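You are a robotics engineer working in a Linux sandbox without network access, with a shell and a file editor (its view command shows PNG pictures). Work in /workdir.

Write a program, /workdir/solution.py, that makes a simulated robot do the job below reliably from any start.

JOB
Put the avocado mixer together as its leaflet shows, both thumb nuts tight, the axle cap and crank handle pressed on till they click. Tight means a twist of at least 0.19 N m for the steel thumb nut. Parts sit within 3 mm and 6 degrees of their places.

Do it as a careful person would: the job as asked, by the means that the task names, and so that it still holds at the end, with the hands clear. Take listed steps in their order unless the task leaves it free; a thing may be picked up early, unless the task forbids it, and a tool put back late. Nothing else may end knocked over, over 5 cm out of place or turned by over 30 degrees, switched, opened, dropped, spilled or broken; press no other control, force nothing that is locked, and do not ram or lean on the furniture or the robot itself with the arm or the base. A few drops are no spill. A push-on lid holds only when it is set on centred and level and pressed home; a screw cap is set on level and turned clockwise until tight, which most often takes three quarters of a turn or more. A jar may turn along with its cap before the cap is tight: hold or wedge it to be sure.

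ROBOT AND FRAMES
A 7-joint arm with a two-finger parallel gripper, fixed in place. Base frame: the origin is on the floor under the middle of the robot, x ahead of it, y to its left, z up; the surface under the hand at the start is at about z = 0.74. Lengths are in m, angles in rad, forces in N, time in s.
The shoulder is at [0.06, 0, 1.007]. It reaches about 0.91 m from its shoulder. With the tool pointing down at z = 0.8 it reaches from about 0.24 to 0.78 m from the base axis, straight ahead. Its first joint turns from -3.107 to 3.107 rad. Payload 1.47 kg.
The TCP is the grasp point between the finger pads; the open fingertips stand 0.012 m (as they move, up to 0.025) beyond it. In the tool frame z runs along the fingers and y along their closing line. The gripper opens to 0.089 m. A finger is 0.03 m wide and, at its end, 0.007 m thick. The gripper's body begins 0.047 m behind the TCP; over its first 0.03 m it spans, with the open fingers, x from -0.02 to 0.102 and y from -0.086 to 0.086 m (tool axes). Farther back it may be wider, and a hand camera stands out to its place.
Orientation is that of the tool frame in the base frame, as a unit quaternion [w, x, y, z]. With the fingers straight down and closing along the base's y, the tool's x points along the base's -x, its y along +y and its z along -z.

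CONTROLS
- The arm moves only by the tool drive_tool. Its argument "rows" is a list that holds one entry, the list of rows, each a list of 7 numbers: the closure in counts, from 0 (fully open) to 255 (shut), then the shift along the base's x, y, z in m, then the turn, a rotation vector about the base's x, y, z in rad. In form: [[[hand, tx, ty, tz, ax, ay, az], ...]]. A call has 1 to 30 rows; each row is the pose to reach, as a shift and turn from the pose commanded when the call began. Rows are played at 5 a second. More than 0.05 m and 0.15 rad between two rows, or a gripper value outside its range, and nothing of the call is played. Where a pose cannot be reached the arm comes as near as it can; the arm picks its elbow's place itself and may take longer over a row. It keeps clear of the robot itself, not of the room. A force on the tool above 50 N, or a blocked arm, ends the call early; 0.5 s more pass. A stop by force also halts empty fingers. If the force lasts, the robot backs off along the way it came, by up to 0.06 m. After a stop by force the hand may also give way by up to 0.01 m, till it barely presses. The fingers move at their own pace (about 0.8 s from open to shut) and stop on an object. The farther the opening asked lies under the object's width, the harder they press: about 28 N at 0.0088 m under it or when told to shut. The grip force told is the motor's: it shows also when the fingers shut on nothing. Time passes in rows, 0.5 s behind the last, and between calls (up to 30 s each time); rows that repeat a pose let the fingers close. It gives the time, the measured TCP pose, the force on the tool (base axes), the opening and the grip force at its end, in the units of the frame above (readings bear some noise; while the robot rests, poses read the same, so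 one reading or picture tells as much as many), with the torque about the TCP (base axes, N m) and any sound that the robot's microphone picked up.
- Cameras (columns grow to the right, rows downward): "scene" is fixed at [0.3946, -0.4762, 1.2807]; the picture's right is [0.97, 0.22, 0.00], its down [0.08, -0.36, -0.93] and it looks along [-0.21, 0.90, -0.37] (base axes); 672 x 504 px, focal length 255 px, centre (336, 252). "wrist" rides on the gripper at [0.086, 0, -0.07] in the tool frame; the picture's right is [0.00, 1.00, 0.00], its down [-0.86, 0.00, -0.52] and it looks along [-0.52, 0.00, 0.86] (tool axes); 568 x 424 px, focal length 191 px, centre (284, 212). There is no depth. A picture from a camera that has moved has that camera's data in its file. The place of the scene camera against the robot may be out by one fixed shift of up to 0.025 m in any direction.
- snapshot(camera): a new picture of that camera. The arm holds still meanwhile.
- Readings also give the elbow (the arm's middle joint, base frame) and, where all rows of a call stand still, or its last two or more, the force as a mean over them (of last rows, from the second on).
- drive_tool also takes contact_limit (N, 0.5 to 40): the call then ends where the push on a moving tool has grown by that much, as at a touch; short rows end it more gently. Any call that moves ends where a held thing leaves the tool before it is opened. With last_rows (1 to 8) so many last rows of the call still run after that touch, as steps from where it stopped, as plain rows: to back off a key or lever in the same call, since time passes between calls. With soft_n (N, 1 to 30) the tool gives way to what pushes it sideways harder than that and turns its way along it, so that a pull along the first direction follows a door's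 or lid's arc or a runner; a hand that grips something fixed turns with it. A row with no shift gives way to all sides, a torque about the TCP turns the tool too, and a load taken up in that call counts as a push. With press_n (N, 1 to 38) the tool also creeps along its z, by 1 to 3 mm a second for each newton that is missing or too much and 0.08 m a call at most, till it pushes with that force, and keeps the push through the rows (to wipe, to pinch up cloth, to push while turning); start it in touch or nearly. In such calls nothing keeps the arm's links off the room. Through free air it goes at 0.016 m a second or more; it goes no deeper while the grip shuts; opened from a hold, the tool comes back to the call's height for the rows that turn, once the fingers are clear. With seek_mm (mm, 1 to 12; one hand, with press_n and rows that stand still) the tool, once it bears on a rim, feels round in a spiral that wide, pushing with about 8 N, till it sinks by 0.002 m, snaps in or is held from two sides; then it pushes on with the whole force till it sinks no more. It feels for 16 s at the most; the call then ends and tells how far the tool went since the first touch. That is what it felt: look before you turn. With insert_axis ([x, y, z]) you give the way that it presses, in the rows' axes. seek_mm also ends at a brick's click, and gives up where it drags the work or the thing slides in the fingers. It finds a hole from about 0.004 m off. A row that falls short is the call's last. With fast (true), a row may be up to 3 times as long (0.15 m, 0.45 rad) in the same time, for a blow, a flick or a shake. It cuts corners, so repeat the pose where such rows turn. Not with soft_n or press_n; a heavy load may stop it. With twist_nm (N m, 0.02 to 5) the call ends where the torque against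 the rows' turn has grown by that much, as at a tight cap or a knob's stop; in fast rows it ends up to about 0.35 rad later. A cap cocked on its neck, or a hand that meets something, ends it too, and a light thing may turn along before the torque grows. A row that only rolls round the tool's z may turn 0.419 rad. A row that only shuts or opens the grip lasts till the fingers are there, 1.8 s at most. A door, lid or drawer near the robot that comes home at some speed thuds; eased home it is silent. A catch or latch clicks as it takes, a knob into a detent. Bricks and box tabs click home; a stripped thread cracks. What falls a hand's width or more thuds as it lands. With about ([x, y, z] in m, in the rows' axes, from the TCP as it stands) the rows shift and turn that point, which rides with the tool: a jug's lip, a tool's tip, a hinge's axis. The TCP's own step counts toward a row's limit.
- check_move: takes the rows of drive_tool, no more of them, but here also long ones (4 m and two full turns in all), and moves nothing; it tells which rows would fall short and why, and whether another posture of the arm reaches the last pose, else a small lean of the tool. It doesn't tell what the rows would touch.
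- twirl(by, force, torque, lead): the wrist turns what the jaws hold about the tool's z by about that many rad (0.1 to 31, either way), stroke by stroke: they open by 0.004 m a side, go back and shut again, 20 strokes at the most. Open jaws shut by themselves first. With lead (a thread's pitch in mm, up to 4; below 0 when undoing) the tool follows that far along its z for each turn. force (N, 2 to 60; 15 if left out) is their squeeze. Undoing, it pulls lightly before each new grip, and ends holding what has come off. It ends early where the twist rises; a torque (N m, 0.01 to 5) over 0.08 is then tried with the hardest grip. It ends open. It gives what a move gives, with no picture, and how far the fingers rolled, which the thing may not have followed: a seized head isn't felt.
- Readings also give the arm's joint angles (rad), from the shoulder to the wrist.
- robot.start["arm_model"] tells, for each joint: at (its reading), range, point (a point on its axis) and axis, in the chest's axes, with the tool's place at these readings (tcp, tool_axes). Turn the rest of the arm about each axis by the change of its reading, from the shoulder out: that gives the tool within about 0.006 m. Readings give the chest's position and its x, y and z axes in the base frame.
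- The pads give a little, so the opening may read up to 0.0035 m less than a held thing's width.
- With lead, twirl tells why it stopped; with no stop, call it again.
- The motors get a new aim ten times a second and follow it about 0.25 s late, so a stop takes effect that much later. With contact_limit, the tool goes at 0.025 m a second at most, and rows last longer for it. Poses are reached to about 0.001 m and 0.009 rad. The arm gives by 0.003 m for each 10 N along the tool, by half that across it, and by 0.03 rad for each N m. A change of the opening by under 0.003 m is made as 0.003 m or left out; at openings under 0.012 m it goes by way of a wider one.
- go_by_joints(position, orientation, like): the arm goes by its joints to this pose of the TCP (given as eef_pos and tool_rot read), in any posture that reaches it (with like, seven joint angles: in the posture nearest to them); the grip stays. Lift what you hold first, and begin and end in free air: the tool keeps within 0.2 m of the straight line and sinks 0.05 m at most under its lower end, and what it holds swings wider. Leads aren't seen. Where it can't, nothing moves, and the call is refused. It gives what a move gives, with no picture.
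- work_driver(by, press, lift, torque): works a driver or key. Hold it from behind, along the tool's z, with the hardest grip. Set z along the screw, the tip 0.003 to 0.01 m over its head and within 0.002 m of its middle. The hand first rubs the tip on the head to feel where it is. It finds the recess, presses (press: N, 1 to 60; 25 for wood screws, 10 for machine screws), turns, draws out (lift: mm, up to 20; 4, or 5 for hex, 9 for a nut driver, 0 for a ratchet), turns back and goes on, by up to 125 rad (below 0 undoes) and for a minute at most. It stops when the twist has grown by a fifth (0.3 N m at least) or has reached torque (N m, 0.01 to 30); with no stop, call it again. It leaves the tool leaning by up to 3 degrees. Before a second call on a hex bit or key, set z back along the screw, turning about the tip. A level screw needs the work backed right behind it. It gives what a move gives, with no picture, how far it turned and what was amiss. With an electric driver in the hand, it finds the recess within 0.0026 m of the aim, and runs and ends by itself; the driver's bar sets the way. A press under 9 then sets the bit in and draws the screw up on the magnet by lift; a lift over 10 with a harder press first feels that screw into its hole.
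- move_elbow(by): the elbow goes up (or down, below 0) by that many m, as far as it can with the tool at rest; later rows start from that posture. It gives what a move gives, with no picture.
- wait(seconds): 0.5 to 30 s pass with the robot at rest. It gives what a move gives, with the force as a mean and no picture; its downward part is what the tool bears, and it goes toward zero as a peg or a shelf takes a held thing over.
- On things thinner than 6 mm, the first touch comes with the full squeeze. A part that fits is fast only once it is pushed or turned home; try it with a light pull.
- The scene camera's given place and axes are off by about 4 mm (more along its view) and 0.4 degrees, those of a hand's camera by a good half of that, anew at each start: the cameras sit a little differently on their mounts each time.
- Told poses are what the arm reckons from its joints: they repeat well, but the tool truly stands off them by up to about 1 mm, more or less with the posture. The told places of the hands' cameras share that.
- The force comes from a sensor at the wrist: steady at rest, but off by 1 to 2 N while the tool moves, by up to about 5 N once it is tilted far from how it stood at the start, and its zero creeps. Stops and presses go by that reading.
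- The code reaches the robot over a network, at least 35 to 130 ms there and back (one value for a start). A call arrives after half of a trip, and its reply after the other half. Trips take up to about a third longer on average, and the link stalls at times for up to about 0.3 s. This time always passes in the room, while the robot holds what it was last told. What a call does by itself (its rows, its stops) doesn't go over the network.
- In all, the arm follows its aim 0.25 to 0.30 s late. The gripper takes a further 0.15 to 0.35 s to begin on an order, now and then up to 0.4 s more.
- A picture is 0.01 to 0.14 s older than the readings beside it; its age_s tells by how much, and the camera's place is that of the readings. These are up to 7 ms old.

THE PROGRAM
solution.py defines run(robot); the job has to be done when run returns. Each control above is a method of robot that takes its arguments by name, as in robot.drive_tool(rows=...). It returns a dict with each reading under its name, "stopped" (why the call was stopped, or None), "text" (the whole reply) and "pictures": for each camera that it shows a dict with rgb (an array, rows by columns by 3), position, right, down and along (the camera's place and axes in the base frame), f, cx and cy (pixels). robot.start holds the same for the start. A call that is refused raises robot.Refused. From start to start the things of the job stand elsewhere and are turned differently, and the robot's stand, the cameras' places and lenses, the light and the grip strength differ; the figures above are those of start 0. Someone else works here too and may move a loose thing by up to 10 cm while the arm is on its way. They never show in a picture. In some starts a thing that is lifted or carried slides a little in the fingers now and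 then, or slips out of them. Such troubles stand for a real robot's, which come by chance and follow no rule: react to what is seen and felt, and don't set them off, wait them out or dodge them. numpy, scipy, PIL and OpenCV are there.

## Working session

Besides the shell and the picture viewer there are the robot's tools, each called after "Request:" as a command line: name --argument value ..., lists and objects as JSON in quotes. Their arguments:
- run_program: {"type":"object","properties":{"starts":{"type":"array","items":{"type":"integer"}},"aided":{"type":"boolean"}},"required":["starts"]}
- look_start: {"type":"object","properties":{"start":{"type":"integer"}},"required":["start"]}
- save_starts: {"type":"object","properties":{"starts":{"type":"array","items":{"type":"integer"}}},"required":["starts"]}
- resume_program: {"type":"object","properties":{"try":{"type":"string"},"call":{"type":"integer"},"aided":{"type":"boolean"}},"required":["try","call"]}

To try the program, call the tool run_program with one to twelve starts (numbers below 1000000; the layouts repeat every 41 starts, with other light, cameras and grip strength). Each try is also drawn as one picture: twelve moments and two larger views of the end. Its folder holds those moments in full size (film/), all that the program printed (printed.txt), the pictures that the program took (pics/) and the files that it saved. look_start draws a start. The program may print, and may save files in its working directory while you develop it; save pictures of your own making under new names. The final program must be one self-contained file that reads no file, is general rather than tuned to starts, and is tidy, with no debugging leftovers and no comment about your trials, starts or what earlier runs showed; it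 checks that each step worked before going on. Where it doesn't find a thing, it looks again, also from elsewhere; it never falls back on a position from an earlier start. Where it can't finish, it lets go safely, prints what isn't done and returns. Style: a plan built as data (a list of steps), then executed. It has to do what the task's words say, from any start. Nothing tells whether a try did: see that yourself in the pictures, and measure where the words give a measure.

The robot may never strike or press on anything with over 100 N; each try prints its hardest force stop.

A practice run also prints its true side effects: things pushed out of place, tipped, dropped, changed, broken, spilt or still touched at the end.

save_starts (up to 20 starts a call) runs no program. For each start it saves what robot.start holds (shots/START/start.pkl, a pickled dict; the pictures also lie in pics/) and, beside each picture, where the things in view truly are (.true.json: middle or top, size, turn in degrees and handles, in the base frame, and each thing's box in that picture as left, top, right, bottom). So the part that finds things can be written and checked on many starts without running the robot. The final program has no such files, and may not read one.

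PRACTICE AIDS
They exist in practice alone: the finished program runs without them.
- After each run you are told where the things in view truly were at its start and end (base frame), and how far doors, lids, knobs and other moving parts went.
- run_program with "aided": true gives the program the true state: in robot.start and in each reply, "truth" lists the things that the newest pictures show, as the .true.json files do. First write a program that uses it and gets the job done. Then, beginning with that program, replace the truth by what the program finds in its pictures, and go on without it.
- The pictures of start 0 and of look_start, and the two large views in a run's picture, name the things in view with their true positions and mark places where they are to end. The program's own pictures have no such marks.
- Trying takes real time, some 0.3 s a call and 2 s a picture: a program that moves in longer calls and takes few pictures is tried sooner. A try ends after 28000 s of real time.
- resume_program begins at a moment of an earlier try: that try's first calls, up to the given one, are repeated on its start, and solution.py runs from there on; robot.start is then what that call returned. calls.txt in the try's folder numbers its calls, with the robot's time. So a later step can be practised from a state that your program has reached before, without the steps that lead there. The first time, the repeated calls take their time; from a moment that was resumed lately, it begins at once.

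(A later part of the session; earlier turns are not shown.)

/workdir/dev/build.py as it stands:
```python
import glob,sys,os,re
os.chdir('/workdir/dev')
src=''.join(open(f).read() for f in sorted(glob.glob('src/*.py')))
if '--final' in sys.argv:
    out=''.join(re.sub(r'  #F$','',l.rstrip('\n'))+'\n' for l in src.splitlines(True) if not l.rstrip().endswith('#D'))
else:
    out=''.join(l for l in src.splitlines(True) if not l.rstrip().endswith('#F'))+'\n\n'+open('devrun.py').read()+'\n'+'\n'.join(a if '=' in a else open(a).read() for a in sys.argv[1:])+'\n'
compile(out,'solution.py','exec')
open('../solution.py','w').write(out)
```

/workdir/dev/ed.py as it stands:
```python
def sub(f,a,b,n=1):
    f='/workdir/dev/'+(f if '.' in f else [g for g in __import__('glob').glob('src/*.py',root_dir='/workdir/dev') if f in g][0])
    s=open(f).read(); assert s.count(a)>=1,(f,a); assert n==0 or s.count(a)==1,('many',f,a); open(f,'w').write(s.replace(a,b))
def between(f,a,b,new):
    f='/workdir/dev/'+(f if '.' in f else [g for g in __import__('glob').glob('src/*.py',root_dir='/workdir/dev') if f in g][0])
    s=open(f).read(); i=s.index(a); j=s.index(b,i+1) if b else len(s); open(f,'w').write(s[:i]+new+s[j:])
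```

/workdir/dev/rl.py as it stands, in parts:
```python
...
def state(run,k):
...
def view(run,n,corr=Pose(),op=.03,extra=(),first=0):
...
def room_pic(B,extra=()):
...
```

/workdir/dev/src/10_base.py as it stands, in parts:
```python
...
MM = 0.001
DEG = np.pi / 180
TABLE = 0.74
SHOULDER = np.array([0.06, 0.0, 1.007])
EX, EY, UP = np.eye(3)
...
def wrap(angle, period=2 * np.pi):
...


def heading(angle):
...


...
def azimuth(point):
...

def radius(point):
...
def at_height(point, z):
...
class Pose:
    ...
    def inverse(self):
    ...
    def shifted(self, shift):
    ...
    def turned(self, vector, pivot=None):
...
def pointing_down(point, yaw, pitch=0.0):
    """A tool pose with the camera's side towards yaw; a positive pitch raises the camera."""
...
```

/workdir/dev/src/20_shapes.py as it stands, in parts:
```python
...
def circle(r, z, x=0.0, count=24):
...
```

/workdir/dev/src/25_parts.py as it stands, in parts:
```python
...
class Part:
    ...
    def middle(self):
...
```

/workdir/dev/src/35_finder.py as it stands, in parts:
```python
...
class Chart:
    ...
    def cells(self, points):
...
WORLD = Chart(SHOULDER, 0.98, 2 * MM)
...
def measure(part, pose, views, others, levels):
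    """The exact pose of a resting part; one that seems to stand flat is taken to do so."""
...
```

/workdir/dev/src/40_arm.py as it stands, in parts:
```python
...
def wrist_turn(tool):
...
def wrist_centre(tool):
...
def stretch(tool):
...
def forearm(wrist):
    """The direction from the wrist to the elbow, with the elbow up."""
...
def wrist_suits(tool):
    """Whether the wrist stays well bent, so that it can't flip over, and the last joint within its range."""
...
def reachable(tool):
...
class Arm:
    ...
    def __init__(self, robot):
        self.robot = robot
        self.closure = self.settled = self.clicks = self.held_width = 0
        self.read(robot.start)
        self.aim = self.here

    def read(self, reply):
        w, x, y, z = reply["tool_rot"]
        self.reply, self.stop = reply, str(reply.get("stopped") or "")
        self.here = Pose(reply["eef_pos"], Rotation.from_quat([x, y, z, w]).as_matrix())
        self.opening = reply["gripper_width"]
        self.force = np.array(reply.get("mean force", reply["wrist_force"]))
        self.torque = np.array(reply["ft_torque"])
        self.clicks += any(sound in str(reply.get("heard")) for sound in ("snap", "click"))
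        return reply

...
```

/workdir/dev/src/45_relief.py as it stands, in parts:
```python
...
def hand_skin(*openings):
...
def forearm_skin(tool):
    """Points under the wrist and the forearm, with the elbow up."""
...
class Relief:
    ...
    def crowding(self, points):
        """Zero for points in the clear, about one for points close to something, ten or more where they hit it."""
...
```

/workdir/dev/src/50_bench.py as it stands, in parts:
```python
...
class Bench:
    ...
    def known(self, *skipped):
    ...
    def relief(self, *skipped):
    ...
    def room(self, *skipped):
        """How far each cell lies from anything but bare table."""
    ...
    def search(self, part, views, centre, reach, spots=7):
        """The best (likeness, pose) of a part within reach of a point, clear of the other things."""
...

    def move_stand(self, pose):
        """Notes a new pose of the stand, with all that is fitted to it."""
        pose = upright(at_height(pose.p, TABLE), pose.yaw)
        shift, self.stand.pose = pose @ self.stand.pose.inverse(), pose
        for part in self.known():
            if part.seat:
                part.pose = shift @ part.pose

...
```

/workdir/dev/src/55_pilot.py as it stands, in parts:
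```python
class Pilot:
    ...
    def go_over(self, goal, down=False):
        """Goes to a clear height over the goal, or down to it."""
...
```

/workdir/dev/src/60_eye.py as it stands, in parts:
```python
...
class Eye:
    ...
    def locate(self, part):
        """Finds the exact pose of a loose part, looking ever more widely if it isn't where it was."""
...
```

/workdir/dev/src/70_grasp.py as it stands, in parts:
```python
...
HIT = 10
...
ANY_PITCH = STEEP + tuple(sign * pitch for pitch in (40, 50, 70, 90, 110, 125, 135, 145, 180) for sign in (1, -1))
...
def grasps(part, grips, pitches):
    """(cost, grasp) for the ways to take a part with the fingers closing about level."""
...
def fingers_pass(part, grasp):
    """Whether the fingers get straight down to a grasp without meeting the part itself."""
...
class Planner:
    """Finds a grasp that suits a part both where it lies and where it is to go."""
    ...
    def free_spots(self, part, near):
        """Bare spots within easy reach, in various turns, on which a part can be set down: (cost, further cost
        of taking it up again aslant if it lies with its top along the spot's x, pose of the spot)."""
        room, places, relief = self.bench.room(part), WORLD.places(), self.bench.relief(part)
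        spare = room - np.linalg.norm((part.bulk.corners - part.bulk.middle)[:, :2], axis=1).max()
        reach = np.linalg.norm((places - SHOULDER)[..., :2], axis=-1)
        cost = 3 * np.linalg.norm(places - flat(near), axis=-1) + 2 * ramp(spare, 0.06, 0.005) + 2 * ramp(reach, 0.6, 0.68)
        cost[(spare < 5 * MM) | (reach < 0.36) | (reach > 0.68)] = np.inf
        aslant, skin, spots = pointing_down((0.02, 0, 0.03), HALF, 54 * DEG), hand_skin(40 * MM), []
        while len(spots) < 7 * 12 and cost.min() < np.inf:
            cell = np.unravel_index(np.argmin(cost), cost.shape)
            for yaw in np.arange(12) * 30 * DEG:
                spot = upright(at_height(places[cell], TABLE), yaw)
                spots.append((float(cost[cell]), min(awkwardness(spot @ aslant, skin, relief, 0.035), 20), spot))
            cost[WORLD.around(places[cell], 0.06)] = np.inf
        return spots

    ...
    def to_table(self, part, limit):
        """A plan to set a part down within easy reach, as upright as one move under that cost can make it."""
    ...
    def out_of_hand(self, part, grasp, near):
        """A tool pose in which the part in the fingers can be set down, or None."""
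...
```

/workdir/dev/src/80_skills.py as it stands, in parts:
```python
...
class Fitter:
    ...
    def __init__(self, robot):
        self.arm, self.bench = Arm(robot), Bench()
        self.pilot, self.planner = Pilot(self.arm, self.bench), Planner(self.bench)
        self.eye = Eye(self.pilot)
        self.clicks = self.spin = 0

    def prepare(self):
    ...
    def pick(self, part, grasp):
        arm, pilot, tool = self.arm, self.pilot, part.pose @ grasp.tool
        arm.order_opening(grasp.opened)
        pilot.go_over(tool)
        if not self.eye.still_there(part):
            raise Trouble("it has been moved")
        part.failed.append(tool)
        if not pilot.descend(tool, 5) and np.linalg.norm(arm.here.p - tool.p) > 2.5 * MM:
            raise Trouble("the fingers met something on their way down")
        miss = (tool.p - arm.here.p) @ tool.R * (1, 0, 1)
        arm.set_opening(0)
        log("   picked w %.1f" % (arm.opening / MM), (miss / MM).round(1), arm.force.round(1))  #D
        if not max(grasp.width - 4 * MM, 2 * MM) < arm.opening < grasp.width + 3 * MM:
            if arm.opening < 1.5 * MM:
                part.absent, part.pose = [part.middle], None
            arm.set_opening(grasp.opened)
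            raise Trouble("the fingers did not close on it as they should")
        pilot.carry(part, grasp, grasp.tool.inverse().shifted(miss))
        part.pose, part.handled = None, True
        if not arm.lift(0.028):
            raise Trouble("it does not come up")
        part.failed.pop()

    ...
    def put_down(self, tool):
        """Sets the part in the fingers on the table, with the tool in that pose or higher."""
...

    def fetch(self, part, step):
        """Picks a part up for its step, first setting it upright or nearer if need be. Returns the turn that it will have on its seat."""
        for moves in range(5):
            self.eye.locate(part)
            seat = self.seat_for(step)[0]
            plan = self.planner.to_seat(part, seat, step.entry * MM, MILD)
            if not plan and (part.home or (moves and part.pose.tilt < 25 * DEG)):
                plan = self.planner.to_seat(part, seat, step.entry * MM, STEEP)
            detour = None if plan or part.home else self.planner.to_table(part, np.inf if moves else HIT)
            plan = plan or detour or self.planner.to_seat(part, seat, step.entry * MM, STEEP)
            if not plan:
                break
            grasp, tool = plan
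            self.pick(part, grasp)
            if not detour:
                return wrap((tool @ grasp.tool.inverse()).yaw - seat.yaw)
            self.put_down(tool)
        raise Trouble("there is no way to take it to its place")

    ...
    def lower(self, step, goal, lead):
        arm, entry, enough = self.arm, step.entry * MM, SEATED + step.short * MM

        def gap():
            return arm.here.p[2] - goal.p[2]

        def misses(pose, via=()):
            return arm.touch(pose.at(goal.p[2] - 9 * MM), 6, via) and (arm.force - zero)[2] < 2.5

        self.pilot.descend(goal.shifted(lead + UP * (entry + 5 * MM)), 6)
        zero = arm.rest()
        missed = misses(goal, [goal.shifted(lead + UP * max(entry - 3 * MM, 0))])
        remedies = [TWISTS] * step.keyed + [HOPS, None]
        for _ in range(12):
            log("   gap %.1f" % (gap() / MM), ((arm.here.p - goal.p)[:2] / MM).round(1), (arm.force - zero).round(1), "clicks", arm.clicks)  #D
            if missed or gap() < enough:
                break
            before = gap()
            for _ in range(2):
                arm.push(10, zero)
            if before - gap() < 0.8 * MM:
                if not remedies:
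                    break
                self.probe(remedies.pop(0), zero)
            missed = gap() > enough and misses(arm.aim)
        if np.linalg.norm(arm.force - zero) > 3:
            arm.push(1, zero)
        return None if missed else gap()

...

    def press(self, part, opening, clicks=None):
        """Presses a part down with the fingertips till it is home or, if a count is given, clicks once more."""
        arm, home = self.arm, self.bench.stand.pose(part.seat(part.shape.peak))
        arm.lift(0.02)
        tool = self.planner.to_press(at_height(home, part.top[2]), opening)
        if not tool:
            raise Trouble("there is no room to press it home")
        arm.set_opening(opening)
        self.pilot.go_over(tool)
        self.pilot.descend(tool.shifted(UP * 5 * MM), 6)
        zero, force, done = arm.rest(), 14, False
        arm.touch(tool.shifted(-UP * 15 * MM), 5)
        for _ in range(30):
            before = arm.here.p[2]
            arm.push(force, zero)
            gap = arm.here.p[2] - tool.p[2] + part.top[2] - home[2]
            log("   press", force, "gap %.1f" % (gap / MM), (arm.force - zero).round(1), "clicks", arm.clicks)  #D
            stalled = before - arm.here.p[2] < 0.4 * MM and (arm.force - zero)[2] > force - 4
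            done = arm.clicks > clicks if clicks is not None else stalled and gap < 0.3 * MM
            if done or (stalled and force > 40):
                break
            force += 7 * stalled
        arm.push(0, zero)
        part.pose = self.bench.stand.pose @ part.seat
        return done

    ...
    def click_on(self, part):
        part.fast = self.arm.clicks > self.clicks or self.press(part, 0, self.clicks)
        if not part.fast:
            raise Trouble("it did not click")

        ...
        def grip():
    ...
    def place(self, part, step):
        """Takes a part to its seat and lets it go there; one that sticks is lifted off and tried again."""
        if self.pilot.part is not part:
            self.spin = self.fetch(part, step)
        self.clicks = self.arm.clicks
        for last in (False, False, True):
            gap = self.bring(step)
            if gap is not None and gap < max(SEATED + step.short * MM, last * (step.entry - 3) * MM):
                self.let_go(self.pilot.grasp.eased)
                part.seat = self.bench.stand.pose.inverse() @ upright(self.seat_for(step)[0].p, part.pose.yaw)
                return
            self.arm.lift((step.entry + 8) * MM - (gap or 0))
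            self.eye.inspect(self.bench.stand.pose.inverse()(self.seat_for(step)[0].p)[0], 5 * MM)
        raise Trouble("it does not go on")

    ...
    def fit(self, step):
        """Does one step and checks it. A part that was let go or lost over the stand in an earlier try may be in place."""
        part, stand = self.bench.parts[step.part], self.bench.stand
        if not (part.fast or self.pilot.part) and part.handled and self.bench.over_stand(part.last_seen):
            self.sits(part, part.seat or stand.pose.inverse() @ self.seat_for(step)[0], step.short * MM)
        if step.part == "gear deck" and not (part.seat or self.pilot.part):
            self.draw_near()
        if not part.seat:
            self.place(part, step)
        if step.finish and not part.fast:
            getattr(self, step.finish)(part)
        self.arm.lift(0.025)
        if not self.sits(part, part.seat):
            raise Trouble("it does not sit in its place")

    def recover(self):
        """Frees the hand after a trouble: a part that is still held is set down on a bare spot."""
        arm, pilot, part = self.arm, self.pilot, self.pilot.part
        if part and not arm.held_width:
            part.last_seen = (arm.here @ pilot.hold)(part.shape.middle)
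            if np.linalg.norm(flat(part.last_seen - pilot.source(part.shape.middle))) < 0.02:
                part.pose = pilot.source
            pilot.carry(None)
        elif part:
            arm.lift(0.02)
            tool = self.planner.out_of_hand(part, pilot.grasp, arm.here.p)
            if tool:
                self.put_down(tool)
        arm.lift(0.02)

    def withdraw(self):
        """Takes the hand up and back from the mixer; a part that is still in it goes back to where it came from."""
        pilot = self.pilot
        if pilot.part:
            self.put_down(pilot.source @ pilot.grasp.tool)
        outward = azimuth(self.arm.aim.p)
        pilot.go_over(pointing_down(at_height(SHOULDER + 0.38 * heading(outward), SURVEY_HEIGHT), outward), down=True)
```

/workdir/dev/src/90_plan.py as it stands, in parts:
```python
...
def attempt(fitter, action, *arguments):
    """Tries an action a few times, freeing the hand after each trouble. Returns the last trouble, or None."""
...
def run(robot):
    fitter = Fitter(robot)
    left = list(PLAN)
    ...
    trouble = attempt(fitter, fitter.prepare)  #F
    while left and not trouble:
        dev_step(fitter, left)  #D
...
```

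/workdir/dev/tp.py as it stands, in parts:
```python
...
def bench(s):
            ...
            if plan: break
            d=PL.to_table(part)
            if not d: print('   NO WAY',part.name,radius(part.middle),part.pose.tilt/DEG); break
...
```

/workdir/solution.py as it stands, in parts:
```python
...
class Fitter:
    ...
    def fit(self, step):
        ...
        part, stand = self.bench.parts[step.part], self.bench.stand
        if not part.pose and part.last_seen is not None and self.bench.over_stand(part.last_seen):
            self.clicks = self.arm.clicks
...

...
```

```bash
cd /workdir/dev; cat > /tmp/e2.py <<'EOF'
from ed import *
sub('skills','and part.handled and self.bench.over_stand','and part.last_seen is not None and self.bench.over_stand')
sub('skills','        self.clicks = self.spin = 0\n','        self.spin = 0\n')
sub('skills','''        self.clicks = self.arm.clicks
''','')
sub('skills','self.arm.clicks > self.clicks or self.press(part, 0, self.clicks)','self.arm.clicked or self.press(part, 0, till_click=True)')
sub('skills','def press(self, part, opening, clicks=None):','def press(self, part, opening, till_click=False):')
sub('skills','till it is home or, if a count is given, clicks once more."""','till it is home or clicks. Returns whether it did."""')
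sub('skills','arm.clicks > clicks if clicks is not None else stalled','arm.clicked if till_click else stalled')
sub('skills','"clicks", arm.clicks','"clicked" * arm.clicked',0)
sub('skills','part.pose, part.handled = None, True','part.pose, part.handled, arm.clicked = None, True, False')
sub('arm','''self.closure = self.settled = self.clicks = self.held_width = 0
''','''self.closure = self.settled = self.held_width = 0
        self.clicked = False
''')
sub('arm','self.clicks += any(','self.clicked |= any(')
EOF
python - < /tmp/e2.py; cat > /tmp/t1.py <<'EOF'
from rl import *
import rl
for run,p0,pics in (('024_start7',None,(128,129)),('024_start12',None,(119,120))):
    B,corr,s=state(run,16); part=B.parts['handle']
    V=[view(run,n,corr,.03) for n in pics]
    spot=np.array({'024_start7':(0.684,0.578,0.752),'024_start12':(.829,.103,.75)}[run])
    part.pose=None
    sc,po=B.search(part,V,spot,.025,spots=2); part.pose=measure(part,po,V,[],[TABLE])
    print(run,sc,part.middle.round(3),part.pose.tilt/DEG)
    PL=Planner(B); t0=time.time()
    for k in range(3):
        d=PL.to_table(part,np.inf if k else HIT)
        if not d: print('no way'); break
        print('   closing',d[0].grip.closings,'lean %.0f'%(180-(part.pose@d[0].tool).tilt/DEG))
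        part.pose=d[1]@d[0].tool.inverse(); print('      restaged at r %.2f z %.1f tilt %.0f'%(radius(part.middle),(part.pose(part.shape.corners)[:,2].min()-TABLE)/MM,part.pose.tilt/DEG),'%.1fs'%(time.time()-t0))
        if part.pose.tilt<.3: break
EOF
python - < /tmp/t1.py
```

```text
024_start7 0.5580508678694475 [0.684 0.578 0.752] 86.28403080475692
   plan handle 31 inf
   plan handle 31 inf
   plan handle 31 inf
no way
024_start12 0.38715965605184127 [0.829 0.103 0.75 ] 87.74785735322537
   plan handle 31 13.2 pitch -45 25.6 [ 0.   0.  30.7] roll 29 71
   plan handle 31 12.6 pitch -70 25.6 [ 0.  0. 31.] roll 29 75
   plan handle 31 inf
   closing (0, 15, 30, 45, 60, 75, 90, 105, 120, 135, 150, 165, 180, 195, 210, 225, 240, 255, 270, 285, 300, 315, 330, 345) lean 18
      restaged at r 0.60 z 0.0 tilt 85 4.2s
   plan handle 31 3.6 pitch 55 25.6 [ 0.  0. 31.] roll -105 75
   closing (0, 15, 30, 45, 60, 75, 90, 105, 120, 135, 150, 165, 180, 195, 210, 225, 240, 255, 270, 285, 300, 315, 330, 345) lean 30
      restaged at r 0.60 z 0.0 tilt 0 4.8s
```

```bash
cd /workdir/dev; cat > /tmp/t2.py <<'EOF'
from rl import *
run='024_start7'; pics=(128,129)
B,corr,s=state(run,16); part=B.parts['handle']
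V=[view(run,n,corr,.03) for n in pics]
spot=np.array((0.684,0.578,0.752))
part.pose=None
sc,po=B.search(part,V,spot,.025,spots=2); part.pose=measure(part,po,V,[],[TABLE])
print(part.pose.R.round(2), radius(part.middle))
rel=B.relief(part); rows=[]
for c,g in grasps(part,[*part.grips,*part.spare],ANY_PITCH):
    t=part.pose@g.tool
    if stretch(t)<.66:
        ahead=-forearm(wrist_centre(t))@t.R
        rows.append((stretch(t),'%.1f w%.0f lean %.0f roll %.0f bend %.0f suits %s lift %s crowd %.1f pass %s'%(c,g.grip.width,180-t.tilt/DEG,wrist_turn(t)/DEG,np.arccos(ahead[2])/DEG,wrist_suits(t),reachable(t.shifted(UP*.035)),rel.crowding(np.vstack([t(hand_skin(g.width,g.opened)),forearm_skin(t)])-UP*MM),fingers_pass(part,g))))
for r in sorted(rows)[:30]: print('%.3f'%r[0],r[1])
for lean in (20,30,35,40,45,50,55):
    best=0
    for r in np.arange(.6,.95,.002):
        t=pointing_down(at_height(SHOULDER+r*EX,.765),0,0).turned(-EY*lean*DEG)
        if reachable(t): best=r; b=np.arccos((-forearm(wrist_centre(t))@t.R)[2])/DEG; st=stretch(t)
    print(lean,'%.3f bend %.0f stretch %.3f'%(best,b,st))
EOF
python - < /tmp/t2.py
```

```text
[[-0.06  0.11 -0.99]
 [-0.01 -0.99 -0.11]
 [-1.   -0.    0.06]] 0.8504009347751257
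0.600 9.9 w26 lean 49 roll 129 bend 12 suits False lift False crowd 53.8 pass True
0.600 9.9 w26 lean 49 roll -51 bend 12 suits False lift False crowd 53.8 pass True
0.601 10.0 w26 lean 53 roll 127 bend 14 suits False lift False crowd 54.1 pass True
0.601 10.0 w26 lean 53 roll -53 bend 14 suits False lift False crowd 53.9 pass True
0.601 10.2 w26 lean 45 roll -50 bend 14 suits False lift False crowd 53.9 pass True
0.601 10.2 w26 lean 45 roll 130 bend 14 suits False lift False crowd 53.9 pass True
0.601 9.9 w26 lean 53 roll -52 bend 14 suits False lift False crowd 53.5 pass True
0.601 9.9 w26 lean 53 roll 128 bend 14 suits False lift False crowd 53.7 pass True
0.602 9.8 w26 lean 49 roll -51 bend 12 suits False lift False crowd 53.4 pass True
0.602 9.8 w26 lean 49 roll 129 bend 12 suits False lift False crowd 53.4 pass True
0.602 9.5 w26 lean 49 roll -51 bend 12 suits False lift False crowd 54.1 pass True
0.602 9.5 w26 lean 49 roll 129 bend 12 suits False lift False crowd 54.1 pass True
0.602 10.2 w26 lean 53 roll -52 bend 14 suits False lift False crowd 53.0 pass True
0.602 10.2 w26 lean 53 roll 128 bend 14 suits False lift False crowd 53.3 pass True
0.603 9.8 w26 lean 45 roll -49 bend 14 suits False lift False crowd 53.6 pass True
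0.603 9.8 w26 lean 45 roll 131 bend 14 suits False lift False crowd 53.6 pass True
0.603 9.6 w26 lean 53 roll -53 bend 15 suits False lift False crowd 54.3 pass True
0.603 9.6 w26 lean 53 roll 127 bend 15 suits False lift False crowd 54.5 pass True
0.603 9.1 w26 lean 49 roll 129 bend 13 suits False lift False crowd 53.8 pass True
0.603 9.1 w26 lean 49 roll -51 bend 13 suits False lift False crowd 53.8 pass True
0.604 10.1 w26 lean 49 roll -50 bend 13 suits False lift False crowd 53.0 pass True
0.604 10.1 w26 lean 49 roll 130 bend 13 suits False lift False crowd 53.0 pass True
0.604 9.2 w26 lean 53 roll -52 bend 14 suits False lift False crowd 53.9 pass True
0.604 9.2 w26 lean 53 roll 128 bend 14 suits False lift False crowd 54.1 pass True
0.604 9.3 w26 lean 45 roll -50 bend 14 suits False lift False crowd 54.0 pass True
0.604 9.3 w26 lean 45 roll 130 bend 14 suits False lift False crowd 54.0 pass True
0.604 10.1 w26 lean 58 roll -54 bend 19 suits False lift False crowd 53.1 pass True
0.604 10.1 w26 lean 58 roll 126 bend 19 suits False lift False crowd 54.5 pass True
0.604 9.8 w26 lean 58 roll 126 bend 20 suits False lift False crowd 55.0 pass True
0.604 9.8 w26 lean 58 roll -54 bend 20 suits False lift False crowd 53.6 pass True
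20 0.794 bend 58 stretch 0.639
30 0.824 bend 44 stretch 0.638
35 0.838 bend 38 stretch 0.640
40 0.848 bend 32 stretch 0.639
45 0.856 bend 25 stretch 0.639
50 0.000 bend 25 stretch 0.639
55 0.000 bend 25 stretch 0.639
```

```bash
cd /workdir/dev; sed -i 's/if stretch(t)<.66:/if stretch(t)<.645 and g.grip.doubt and abs(wrist_turn(t))<.6:/; s/\[:30\]/[::3][:24]/; /^for lean/,$d' /tmp/t2.py; python - < /tmp/t2.py
```

```text
[[-0.06  0.11 -0.99]
 [-0.01 -0.99 -0.11]
 [-1.   -0.    0.06]] 0.8504009347751257
0.605 9.5 w40 lean 52 roll -8 bend 7 suits False lift False crowd 52.8 pass True
0.607 8.7 w40 lean 52 roll -8 bend 7 suits False lift False crowd 53.6 pass True
0.609 8.3 w40 lean 52 roll -8 bend 8 suits False lift False crowd 52.9 pass True
0.610 8.7 w40 lean 47 roll -7 bend 14 suits False lift False crowd 53.1 pass True
0.611 9.3 w40 lean 52 roll -7 bend 9 suits False lift False crowd 52.5 pass True
0.612 8.2 w40 lean 52 roll -8 bend 9 suits False lift False crowd 52.5 pass True
0.613 9.0 w40 lean 47 roll -7 bend 15 suits False lift False crowd 52.5 pass True
0.614 8.8 w40 lean 52 roll -7 bend 10 suits False lift False crowd 52.5 pass True
0.615 8.5 w40 lean 52 roll -7 bend 10 suits False lift False crowd 52.5 pass True
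0.616 8.3 w40 lean 52 roll -7 bend 9 suits False lift False crowd 52.5 pass True
0.618 8.4 w40 lean 47 roll -7 bend 16 suits False lift False crowd 52.5 pass True
0.618 8.5 w40 lean 42 roll -7 bend 22 suits True lift True crowd 53.2 pass True
0.619 8.1 w40 lean 47 roll -7 bend 16 suits False lift False crowd 52.8 pass True
0.621 8.4 w40 lean 47 roll -7 bend 17 suits False lift False crowd 52.5 pass True
0.622 8.2 w40 lean 47 roll -7 bend 17 suits False lift False crowd 52.5 pass True
0.622 7.9 w40 lean 42 roll -7 bend 24 suits True lift True crowd 52.9 pass True
0.625 9.2 w46 lean 53 roll 23 bend 29 suits True lift True crowd 53.3 pass True
0.626 9.1 w40 lean 42 roll -7 bend 26 suits True lift True crowd 52.5 pass True
0.627 8.0 w40 lean 42 roll -7 bend 25 suits True lift True crowd 52.5 pass True
0.627 8.0 w40 lean 42 roll -7 bend 25 suits True lift True crowd 52.8 pass True
0.628 9.6 w46 lean 48 roll 23 bend 33 suits True lift True crowd 52.8 pass True
0.628 8.3 w40 lean 37 roll -7 bend 32 suits True lift True crowd 53.0 pass True
0.629 8.8 w46 lean 53 roll 22 bend 30 suits True lift True crowd 53.5 pass True
0.629 8.8 w46 lean 48 roll 23 bend 32 suits True lift True crowd 53.6 pass True
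```

```bash
cd /workdir/runs; grep -H "not at\|has been moved" 02[24]_start*/log.txt | cut -c1-100; sed -n '/== 16/,$p' 024_start7/log.txt | head -12 | cut -c1-120;  sed -n '/== 16/,$p' 024_start12/log.txt | head -16 | cut -c1-120; cd ../dev; cat > /tmp/t3.py <<'EOF'
from rl import *
B,corr,s=state('024_start7',16)
im=room_pic(B).copy()
def px(p):
    c=WORLD.cells(np.array(p)); return (int(WORLD.side-1-c[1]),int(WORLD.side-1-c[0]))
cv2.circle(im,px((0.684,0.578,0.752)),8,(255,255,0),2)
cv2.circle(im,px(B.parts['handle'].middle),8,(255,0,255),2)
print(B.stand.pose.p,B.stand.pose.yaw/DEG,azimuth(B.stand.pose.p)/DEG,B.parts['handle'].middle)
from PIL import Image
Image.fromarray(im).resize((840,840)).save('/tmp/room.png')
EOF
python - < /tmp/t3.py
```

```text
022_start1/log.txt:   not at paddle [0.451 0.251 0.748] 1
022_start1/log.txt:   not at paddle [0.525 0.125 0.748] 2
022_start1/log.txt:   not at paddle [0.954 0.143 0.748] 3
022_start1/log.txt:   not at paddle [0.826 0.312 0.748] 4
022_start1/log.txt:   not at paddle [0.879 0.243 0.748] 5
022_start1/log.txt:   not at paddle [0.908 0.206 0.748] 6
022_start1/log.txt:   not at paddle [0.909 0.205 0.747] 7
022_start1/log.txt:   not at paddle [0.962 0.137 0.747] 8
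022_start1/log.txt:   not at paddle [0.303 0.347 0.757] 1
022_start1/log.txt:   not at paddle [0.52  0.124 0.748] 2
022_start1/log.txt:   not at paddle [0.817 0.32  0.748] 3
022_start1/log.txt:   not at paddle [0.824 0.315 0.748] 4
022_start1/log.txt:   not at paddle [0.955 0.143 0.748] 5
022_start1/log.txt:   not at paddle [0.878 0.243 0.748] 6
022_start1/log.txt:   not at paddle [0.831 0.305 0.748] 7
022_start1/log.txt:   not at paddle [0.879 0.243 0.748] 8
022_start1/log.txt:   not at paddle [0.273 0.345 0.757] 1
022_start1/log.txt:   not at paddle [0.437 0.243 0.748] 2
022_start1/log.txt:   not at paddle [0.879 0.243 0.748] 3
022_start1/log.txt:   not at paddle [0.874 0.249 0.747] 4
022_start1/log.txt:   not at paddle [0.832 0.304 0.748] 5
022_start1/log.txt:   not at paddle [0.954 0.144 0.748] 6
022_start1/log.txt:   not at paddle [0.942 0.158 0.748] 7
022_start1/log.txt:   not at paddle [0.879 0.242 0.748] 8
022_start2/log.txt:   not at double gear [0.132 0.421 0.758] 3
022_start2/log.txt:   not at double gear [0.817 0.033 0.76 ] 4
022_start2/log.txt:   not at double gear [0.782 0.063 0.763] 5
022_start2/log.txt:   not at double gear [0.839 0.119 0.764] 6
022_start2/log.txt:   not at double gear [ 0.859 -0.008  0.757] 7
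022_start2/log.txt:   not at double gear [0.776 0.068 0.758] 8
022_start2/log.txt:   not at double gear [0.839 0.125 0.76 ] 3
022_start2/log.txt:   not at double gear [ 0.651 -0.07   0.758] 4
022_start2/log.txt:   not at double gear [0.783 0.064 0.763] 5
022_start2/log.txt:   not at double gear [0.776 0.069 0.758] 6
022_start2/log.txt:   not at double gear [0.778 0.072 0.757] 7
022_start2/log.txt:   not at double gear [0.919 0.043 0.757] 0
024_start1/log.txt:  TROUBLE it has been moved
024_start12/log.txt:  TROUBLE it has been moved
024_start12/log.txt:   not at handle [0.732 0.067 0.751] 0
024_start2/log.txt:   not at handle [0.656 0.149 0.751] 0
024_start3/log.txt:   not at first nut [0.456 0.126 0.747] 0
024_start7/log.txt:  TROUBLE it has been moved
024_start7/log.txt:   not at handle [0.701 0.459 0.752] 0
024_start8/log.txt:  TROUBLE it has been moved
024_start8/log.txt:   not at drive gear [0.29  0.487 0.758] 0
== 16 handle call 561 t=917 cpu=52
   search handle 0.58 False
   located c565 p116 [0.701 0.459 0.752] r 0.79 fit 0.66 
   plan handle 7 inf
   plan handle 31 inf
   plan handle 31 7.3 pitch 69 40 [-2.  0. 20.] roll -4 11
   there? 0.03 of 0.04, fit 0.66 [-6.4 -4.  -0. ]
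  TROUBLE it has been moved
   search handle 0.00 False
   not at handle [0.701 0.459 0.752] 0
   search handle 0.57 True
   located c580 p123 [0.684 0.578 0.753] r 0.85 fit 0.65 
== 16 handle call 559 t=928 cpu=53
   search handle 0.44 True
   located c563 p113 [0.732 0.067 0.751] r 0.68 fit 0.57 
   plan handle 7 inf
   plan handle 31 4.2 pitch -45 25.6 [ 0.  0. 31.] roll -23 58
     >> 565 out of reach, approached as far as the arm can row 1
   there? 0.03 of 0.05, fit 0.57 [ 6.4 -4.8  0. ]
  TROUBLE it has been moved
     >> 571 out of reach, approached as far as the arm can row 1
   search handle 0.00 False
   not at handle [0.732 0.067 0.751] 0
     >> 580 out of reach, approached as far as the arm can row 1
   search handle 0.39 True
   located c581 p120 [0.829 0.103 0.75 ] r 0.78 fit 0.49 
   plan handle 7 inf
   plan handle 31 13.2 pitch -34 25.6 [ 0.  0. 31.] roll 29 71
[0.53057872 0.3736975  0.74000003] -45.03283965632989 38.453905741254 [0.70070126 0.45934217 0.7517311 ]
```

View /tmp/room.png

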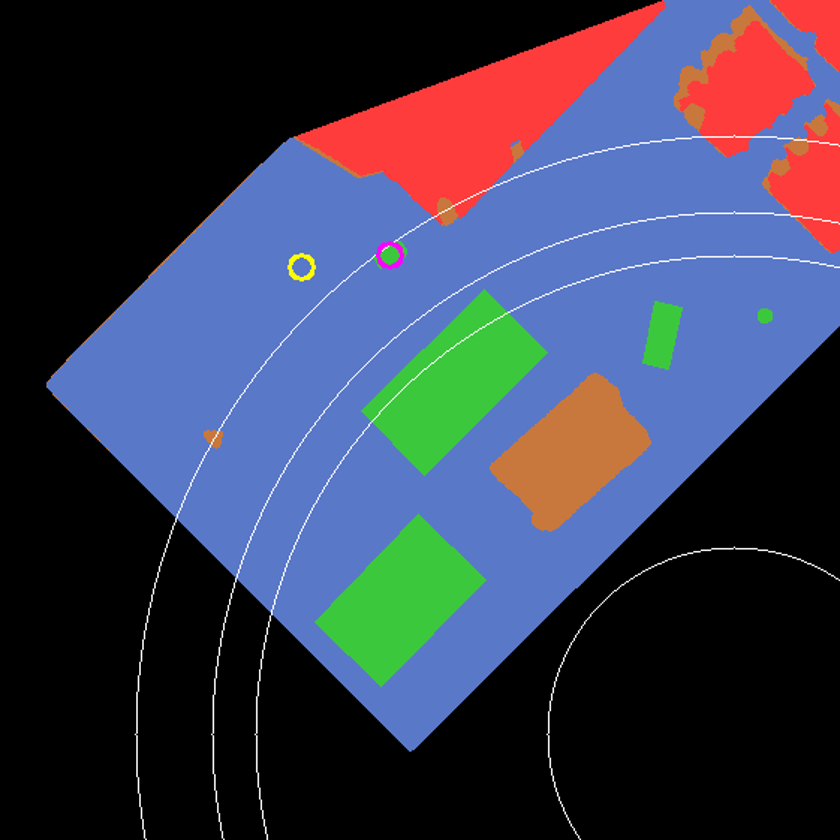

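```bash
cd /workdir/dev; cat > /tmp/t4.py <<'EOF'
from rl import *
def log(*a): pass
for s in (1,2,3,5,6,7,8,9,10,11,12,13):
    try: B,corr,st=state(sorted(glob.glob(f'/workdir/runs/*_start{s}/state0.pkl'))[-1].split('/')[3],0)
    except Exception as e: print(s,e); continue
    a=azimuth(B.stand.pose.p)
    print(s,'stand r %.2f'%radius(B.stand.pose.p),[(p.name,round(radius(p.middle),2),round(wrap(azimuth(p.middle)-a)/DEG),round(p.pose.tilt/DEG)) for p in B.known() if p.grips and radius(p.middle)>.66])
EOF
python - < /tmp/t4.py
```

```text
1 stand r 0.63 [('bowl', 0.69, 15, 0), ('splash guard', 0.71, -26, 0), ('handle', 0.77, -35, 86)]
2 stand r 0.59 [('bowl', 0.81, 8, 0), ('small gear', 0.71, 30, 0), ('second sleeve', 0.7, -33, 0)]
3 stand r 0.54 [('bowl', 0.72, 17, 0)]
5 stand r 0.57 [('bowl', 0.76, 5, 0), ('handle', 0.68, -40, 85), ('second sleeve', 0.77, -40, 0)]
6 stand r 0.59 [('bowl', 0.76, 14, 0), ('splash guard', 0.67, -19, 0), ('first sleeve', 0.75, -31, 0)]
7 stand r 0.60 [('bowl', 0.73, 20, 0), ('handle', 0.79, -3, 87), ('second sleeve', 0.78, -33, 0), ('first nut', 0.67, -31, 0)]
8 stand r 0.56 [('bowl', 0.76, 15, 0), ('double gear', 0.68, 30, 0), ('second sleeve', 0.69, -35, 0)]
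9 stand r 0.54 [('bowl', 0.69, 20, 0), ('drive gear', 0.67, 34, 0), ('handle', 0.7, 5, 88)]
10 stand r 0.66 [('bowl', 0.73, 15, 0), ('splash guard', 0.73, -20, 0), ('first sleeve', 0.71, -32, 0)]
11 stand r 0.59 [('bowl', 0.7, 24, 0), ('splash guard', 0.71, -22, 0), ('cap', 0.67, -31, 0), ('second nut', 0.82, -28, 0)]
12 stand r 0.53 [('bowl', 0.73, 11, 0), ('handle', 0.68, -35, 87)]
13 stand r 0.63 [('bowl', 0.68, 26, 0), ('splash guard', 0.77, -25, 0), ('handle', 0.67, -18, 86), ('second sleeve', 0.82, -35, 89), ('second nut', 0.7, -33, 0)]
```

```bash
cd /workdir/dev; cat > /tmp/e3.py <<'EOF'
from ed import *
sub('bench','''    def move_stand(self, pose):''','''    def behind_stand(self, points):
        """Whether the mixer will stand between the robot and these points."""
        rays, stand = (points - SHOULDER)[..., :2], self.stand.pose.p
        lengths = np.linalg.norm(rays, axis=-1)
        return (lengths > radius(stand)) & (rays @ heading(azimuth(stand))[:2] > lengths * np.cos(24 * DEG))

    def move_stand(self, pose):''')
sub('grasp','''        cost[(spare < 5 * MM)''','''        cost += 3 * self.bench.behind_stand(places)
        cost[(spare < 5 * MM)''')
sub('skills','''    def fetch(self, part, step):''','''    def barred_parts(self):
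        """The small parts that will be hard to get at once the mixer has grown."""
        return [part for part in self.bench.known() if part.spare and radius(part.middle) > 0.66 and self.bench.behind_stand(part.middle)]

    def bring_forward(self, part):
        self.eye.locate(part)
        plan = self.planner.to_table(part, HIT)
        if plan:
            self.pick(part, plan[0])
            self.put_down(plan[1])

    def fetch(self, part, step):''')
between('skills','    def recover(self):','        arm, pilot, part =','''    def recover(self):
        """Frees the hand after a trouble: a part that is still held is set down on a bare spot, or else where it came from."""
''')
sub('skills','''            tool = self.planner.out_of_hand(part, pilot.grasp, arm.here.p)
            if tool:
                self.put_down(tool)
''','''            self.put_down(self.planner.out_of_hand(part, pilot.grasp, arm.here.p) or pilot.source @ pilot.grasp.tool)
''')
between('skills','    def withdraw(self):','        outward = azimuth(self.arm.aim.p)','''    def withdraw(self):
        """Takes the empty hand up and back from the mixer."""
        self.recover()
''')
sub('skills','        pilot.go_over(pointing_down(at_height(SHOULDER + 0.38','        self.pilot.go_over(pointing_down(at_height(SHOULDER + 0.38')
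sub('plan','''    while left and not trouble:''','''    for part in [] if trouble else fitter.barred_parts():
        attempt(fitter, fitter.bring_forward, part)
    while left and not trouble:''')
EOF
python - < /tmp/e3.py; sed -i 's/^            part.pose=d\[1\]/            part.pose=d[1]/; s/d=PL.to_table(part)/d=PL.to_table(part,np.inf if k else HIT)/' tp.py
cat > /tmp/t5.py <<'EOF'
from rl import *
for s,spot in ((7,None),(7,(0.684,0.578,0.752)),(9,None),(13,None)):
    B,corr,st=state(f'024_start{s}',0); part=B.parts['handle']; PL=Planner(B)
    if spot: part.pose=part.pose.shifted(np.array(spot)-part.middle)
    print(s,B.behind_stand(part.middle))
    d=PL.to_table(part,HIT)
    if d: part.pose=d[1]@d[0].tool.inverse(); print('      restaged at r %.2f daz %.0f tilt %.0f'%(radius(part.middle),(azimuth(part.middle)-azimuth(B.stand.pose.p))/DEG,part.pose.tilt/DEG))
EOF
python - < /tmp/t5.py
```

```text
7 True
   plan handle 31 inf
   plan handle 31 6.2 pitch 69 40.0 [-2.  0. 20.] roll -4 -19
      restaged at r 0.60 daz -48 tilt 85
7 True
   plan handle 31 inf
   plan handle 31 28.3 pitch 90 40.0 [-4.  0. 20.] roll -10 61
   plan handle 31 inf
      restaged at r 0.60 daz 24 tilt 85
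9 True
   plan handle 31 inf
   plan handle 31 5.1 pitch 45 40.0 [-2.  0. 20.] roll -108 -16
      restaged at r 0.47 daz -33 tilt 85
13 True
   plan handle 31 inf
   plan handle 31 3.3 pitch 45 40.0 [-2.  0. 20.] roll 37 -27
      restaged at r 0.59 daz -39 tilt 85
```

```bash
cd /workdir/dev; python build.py; python -m pyflakes ../solution.py 2>/dev/null | head
```

```text
(no output)
```

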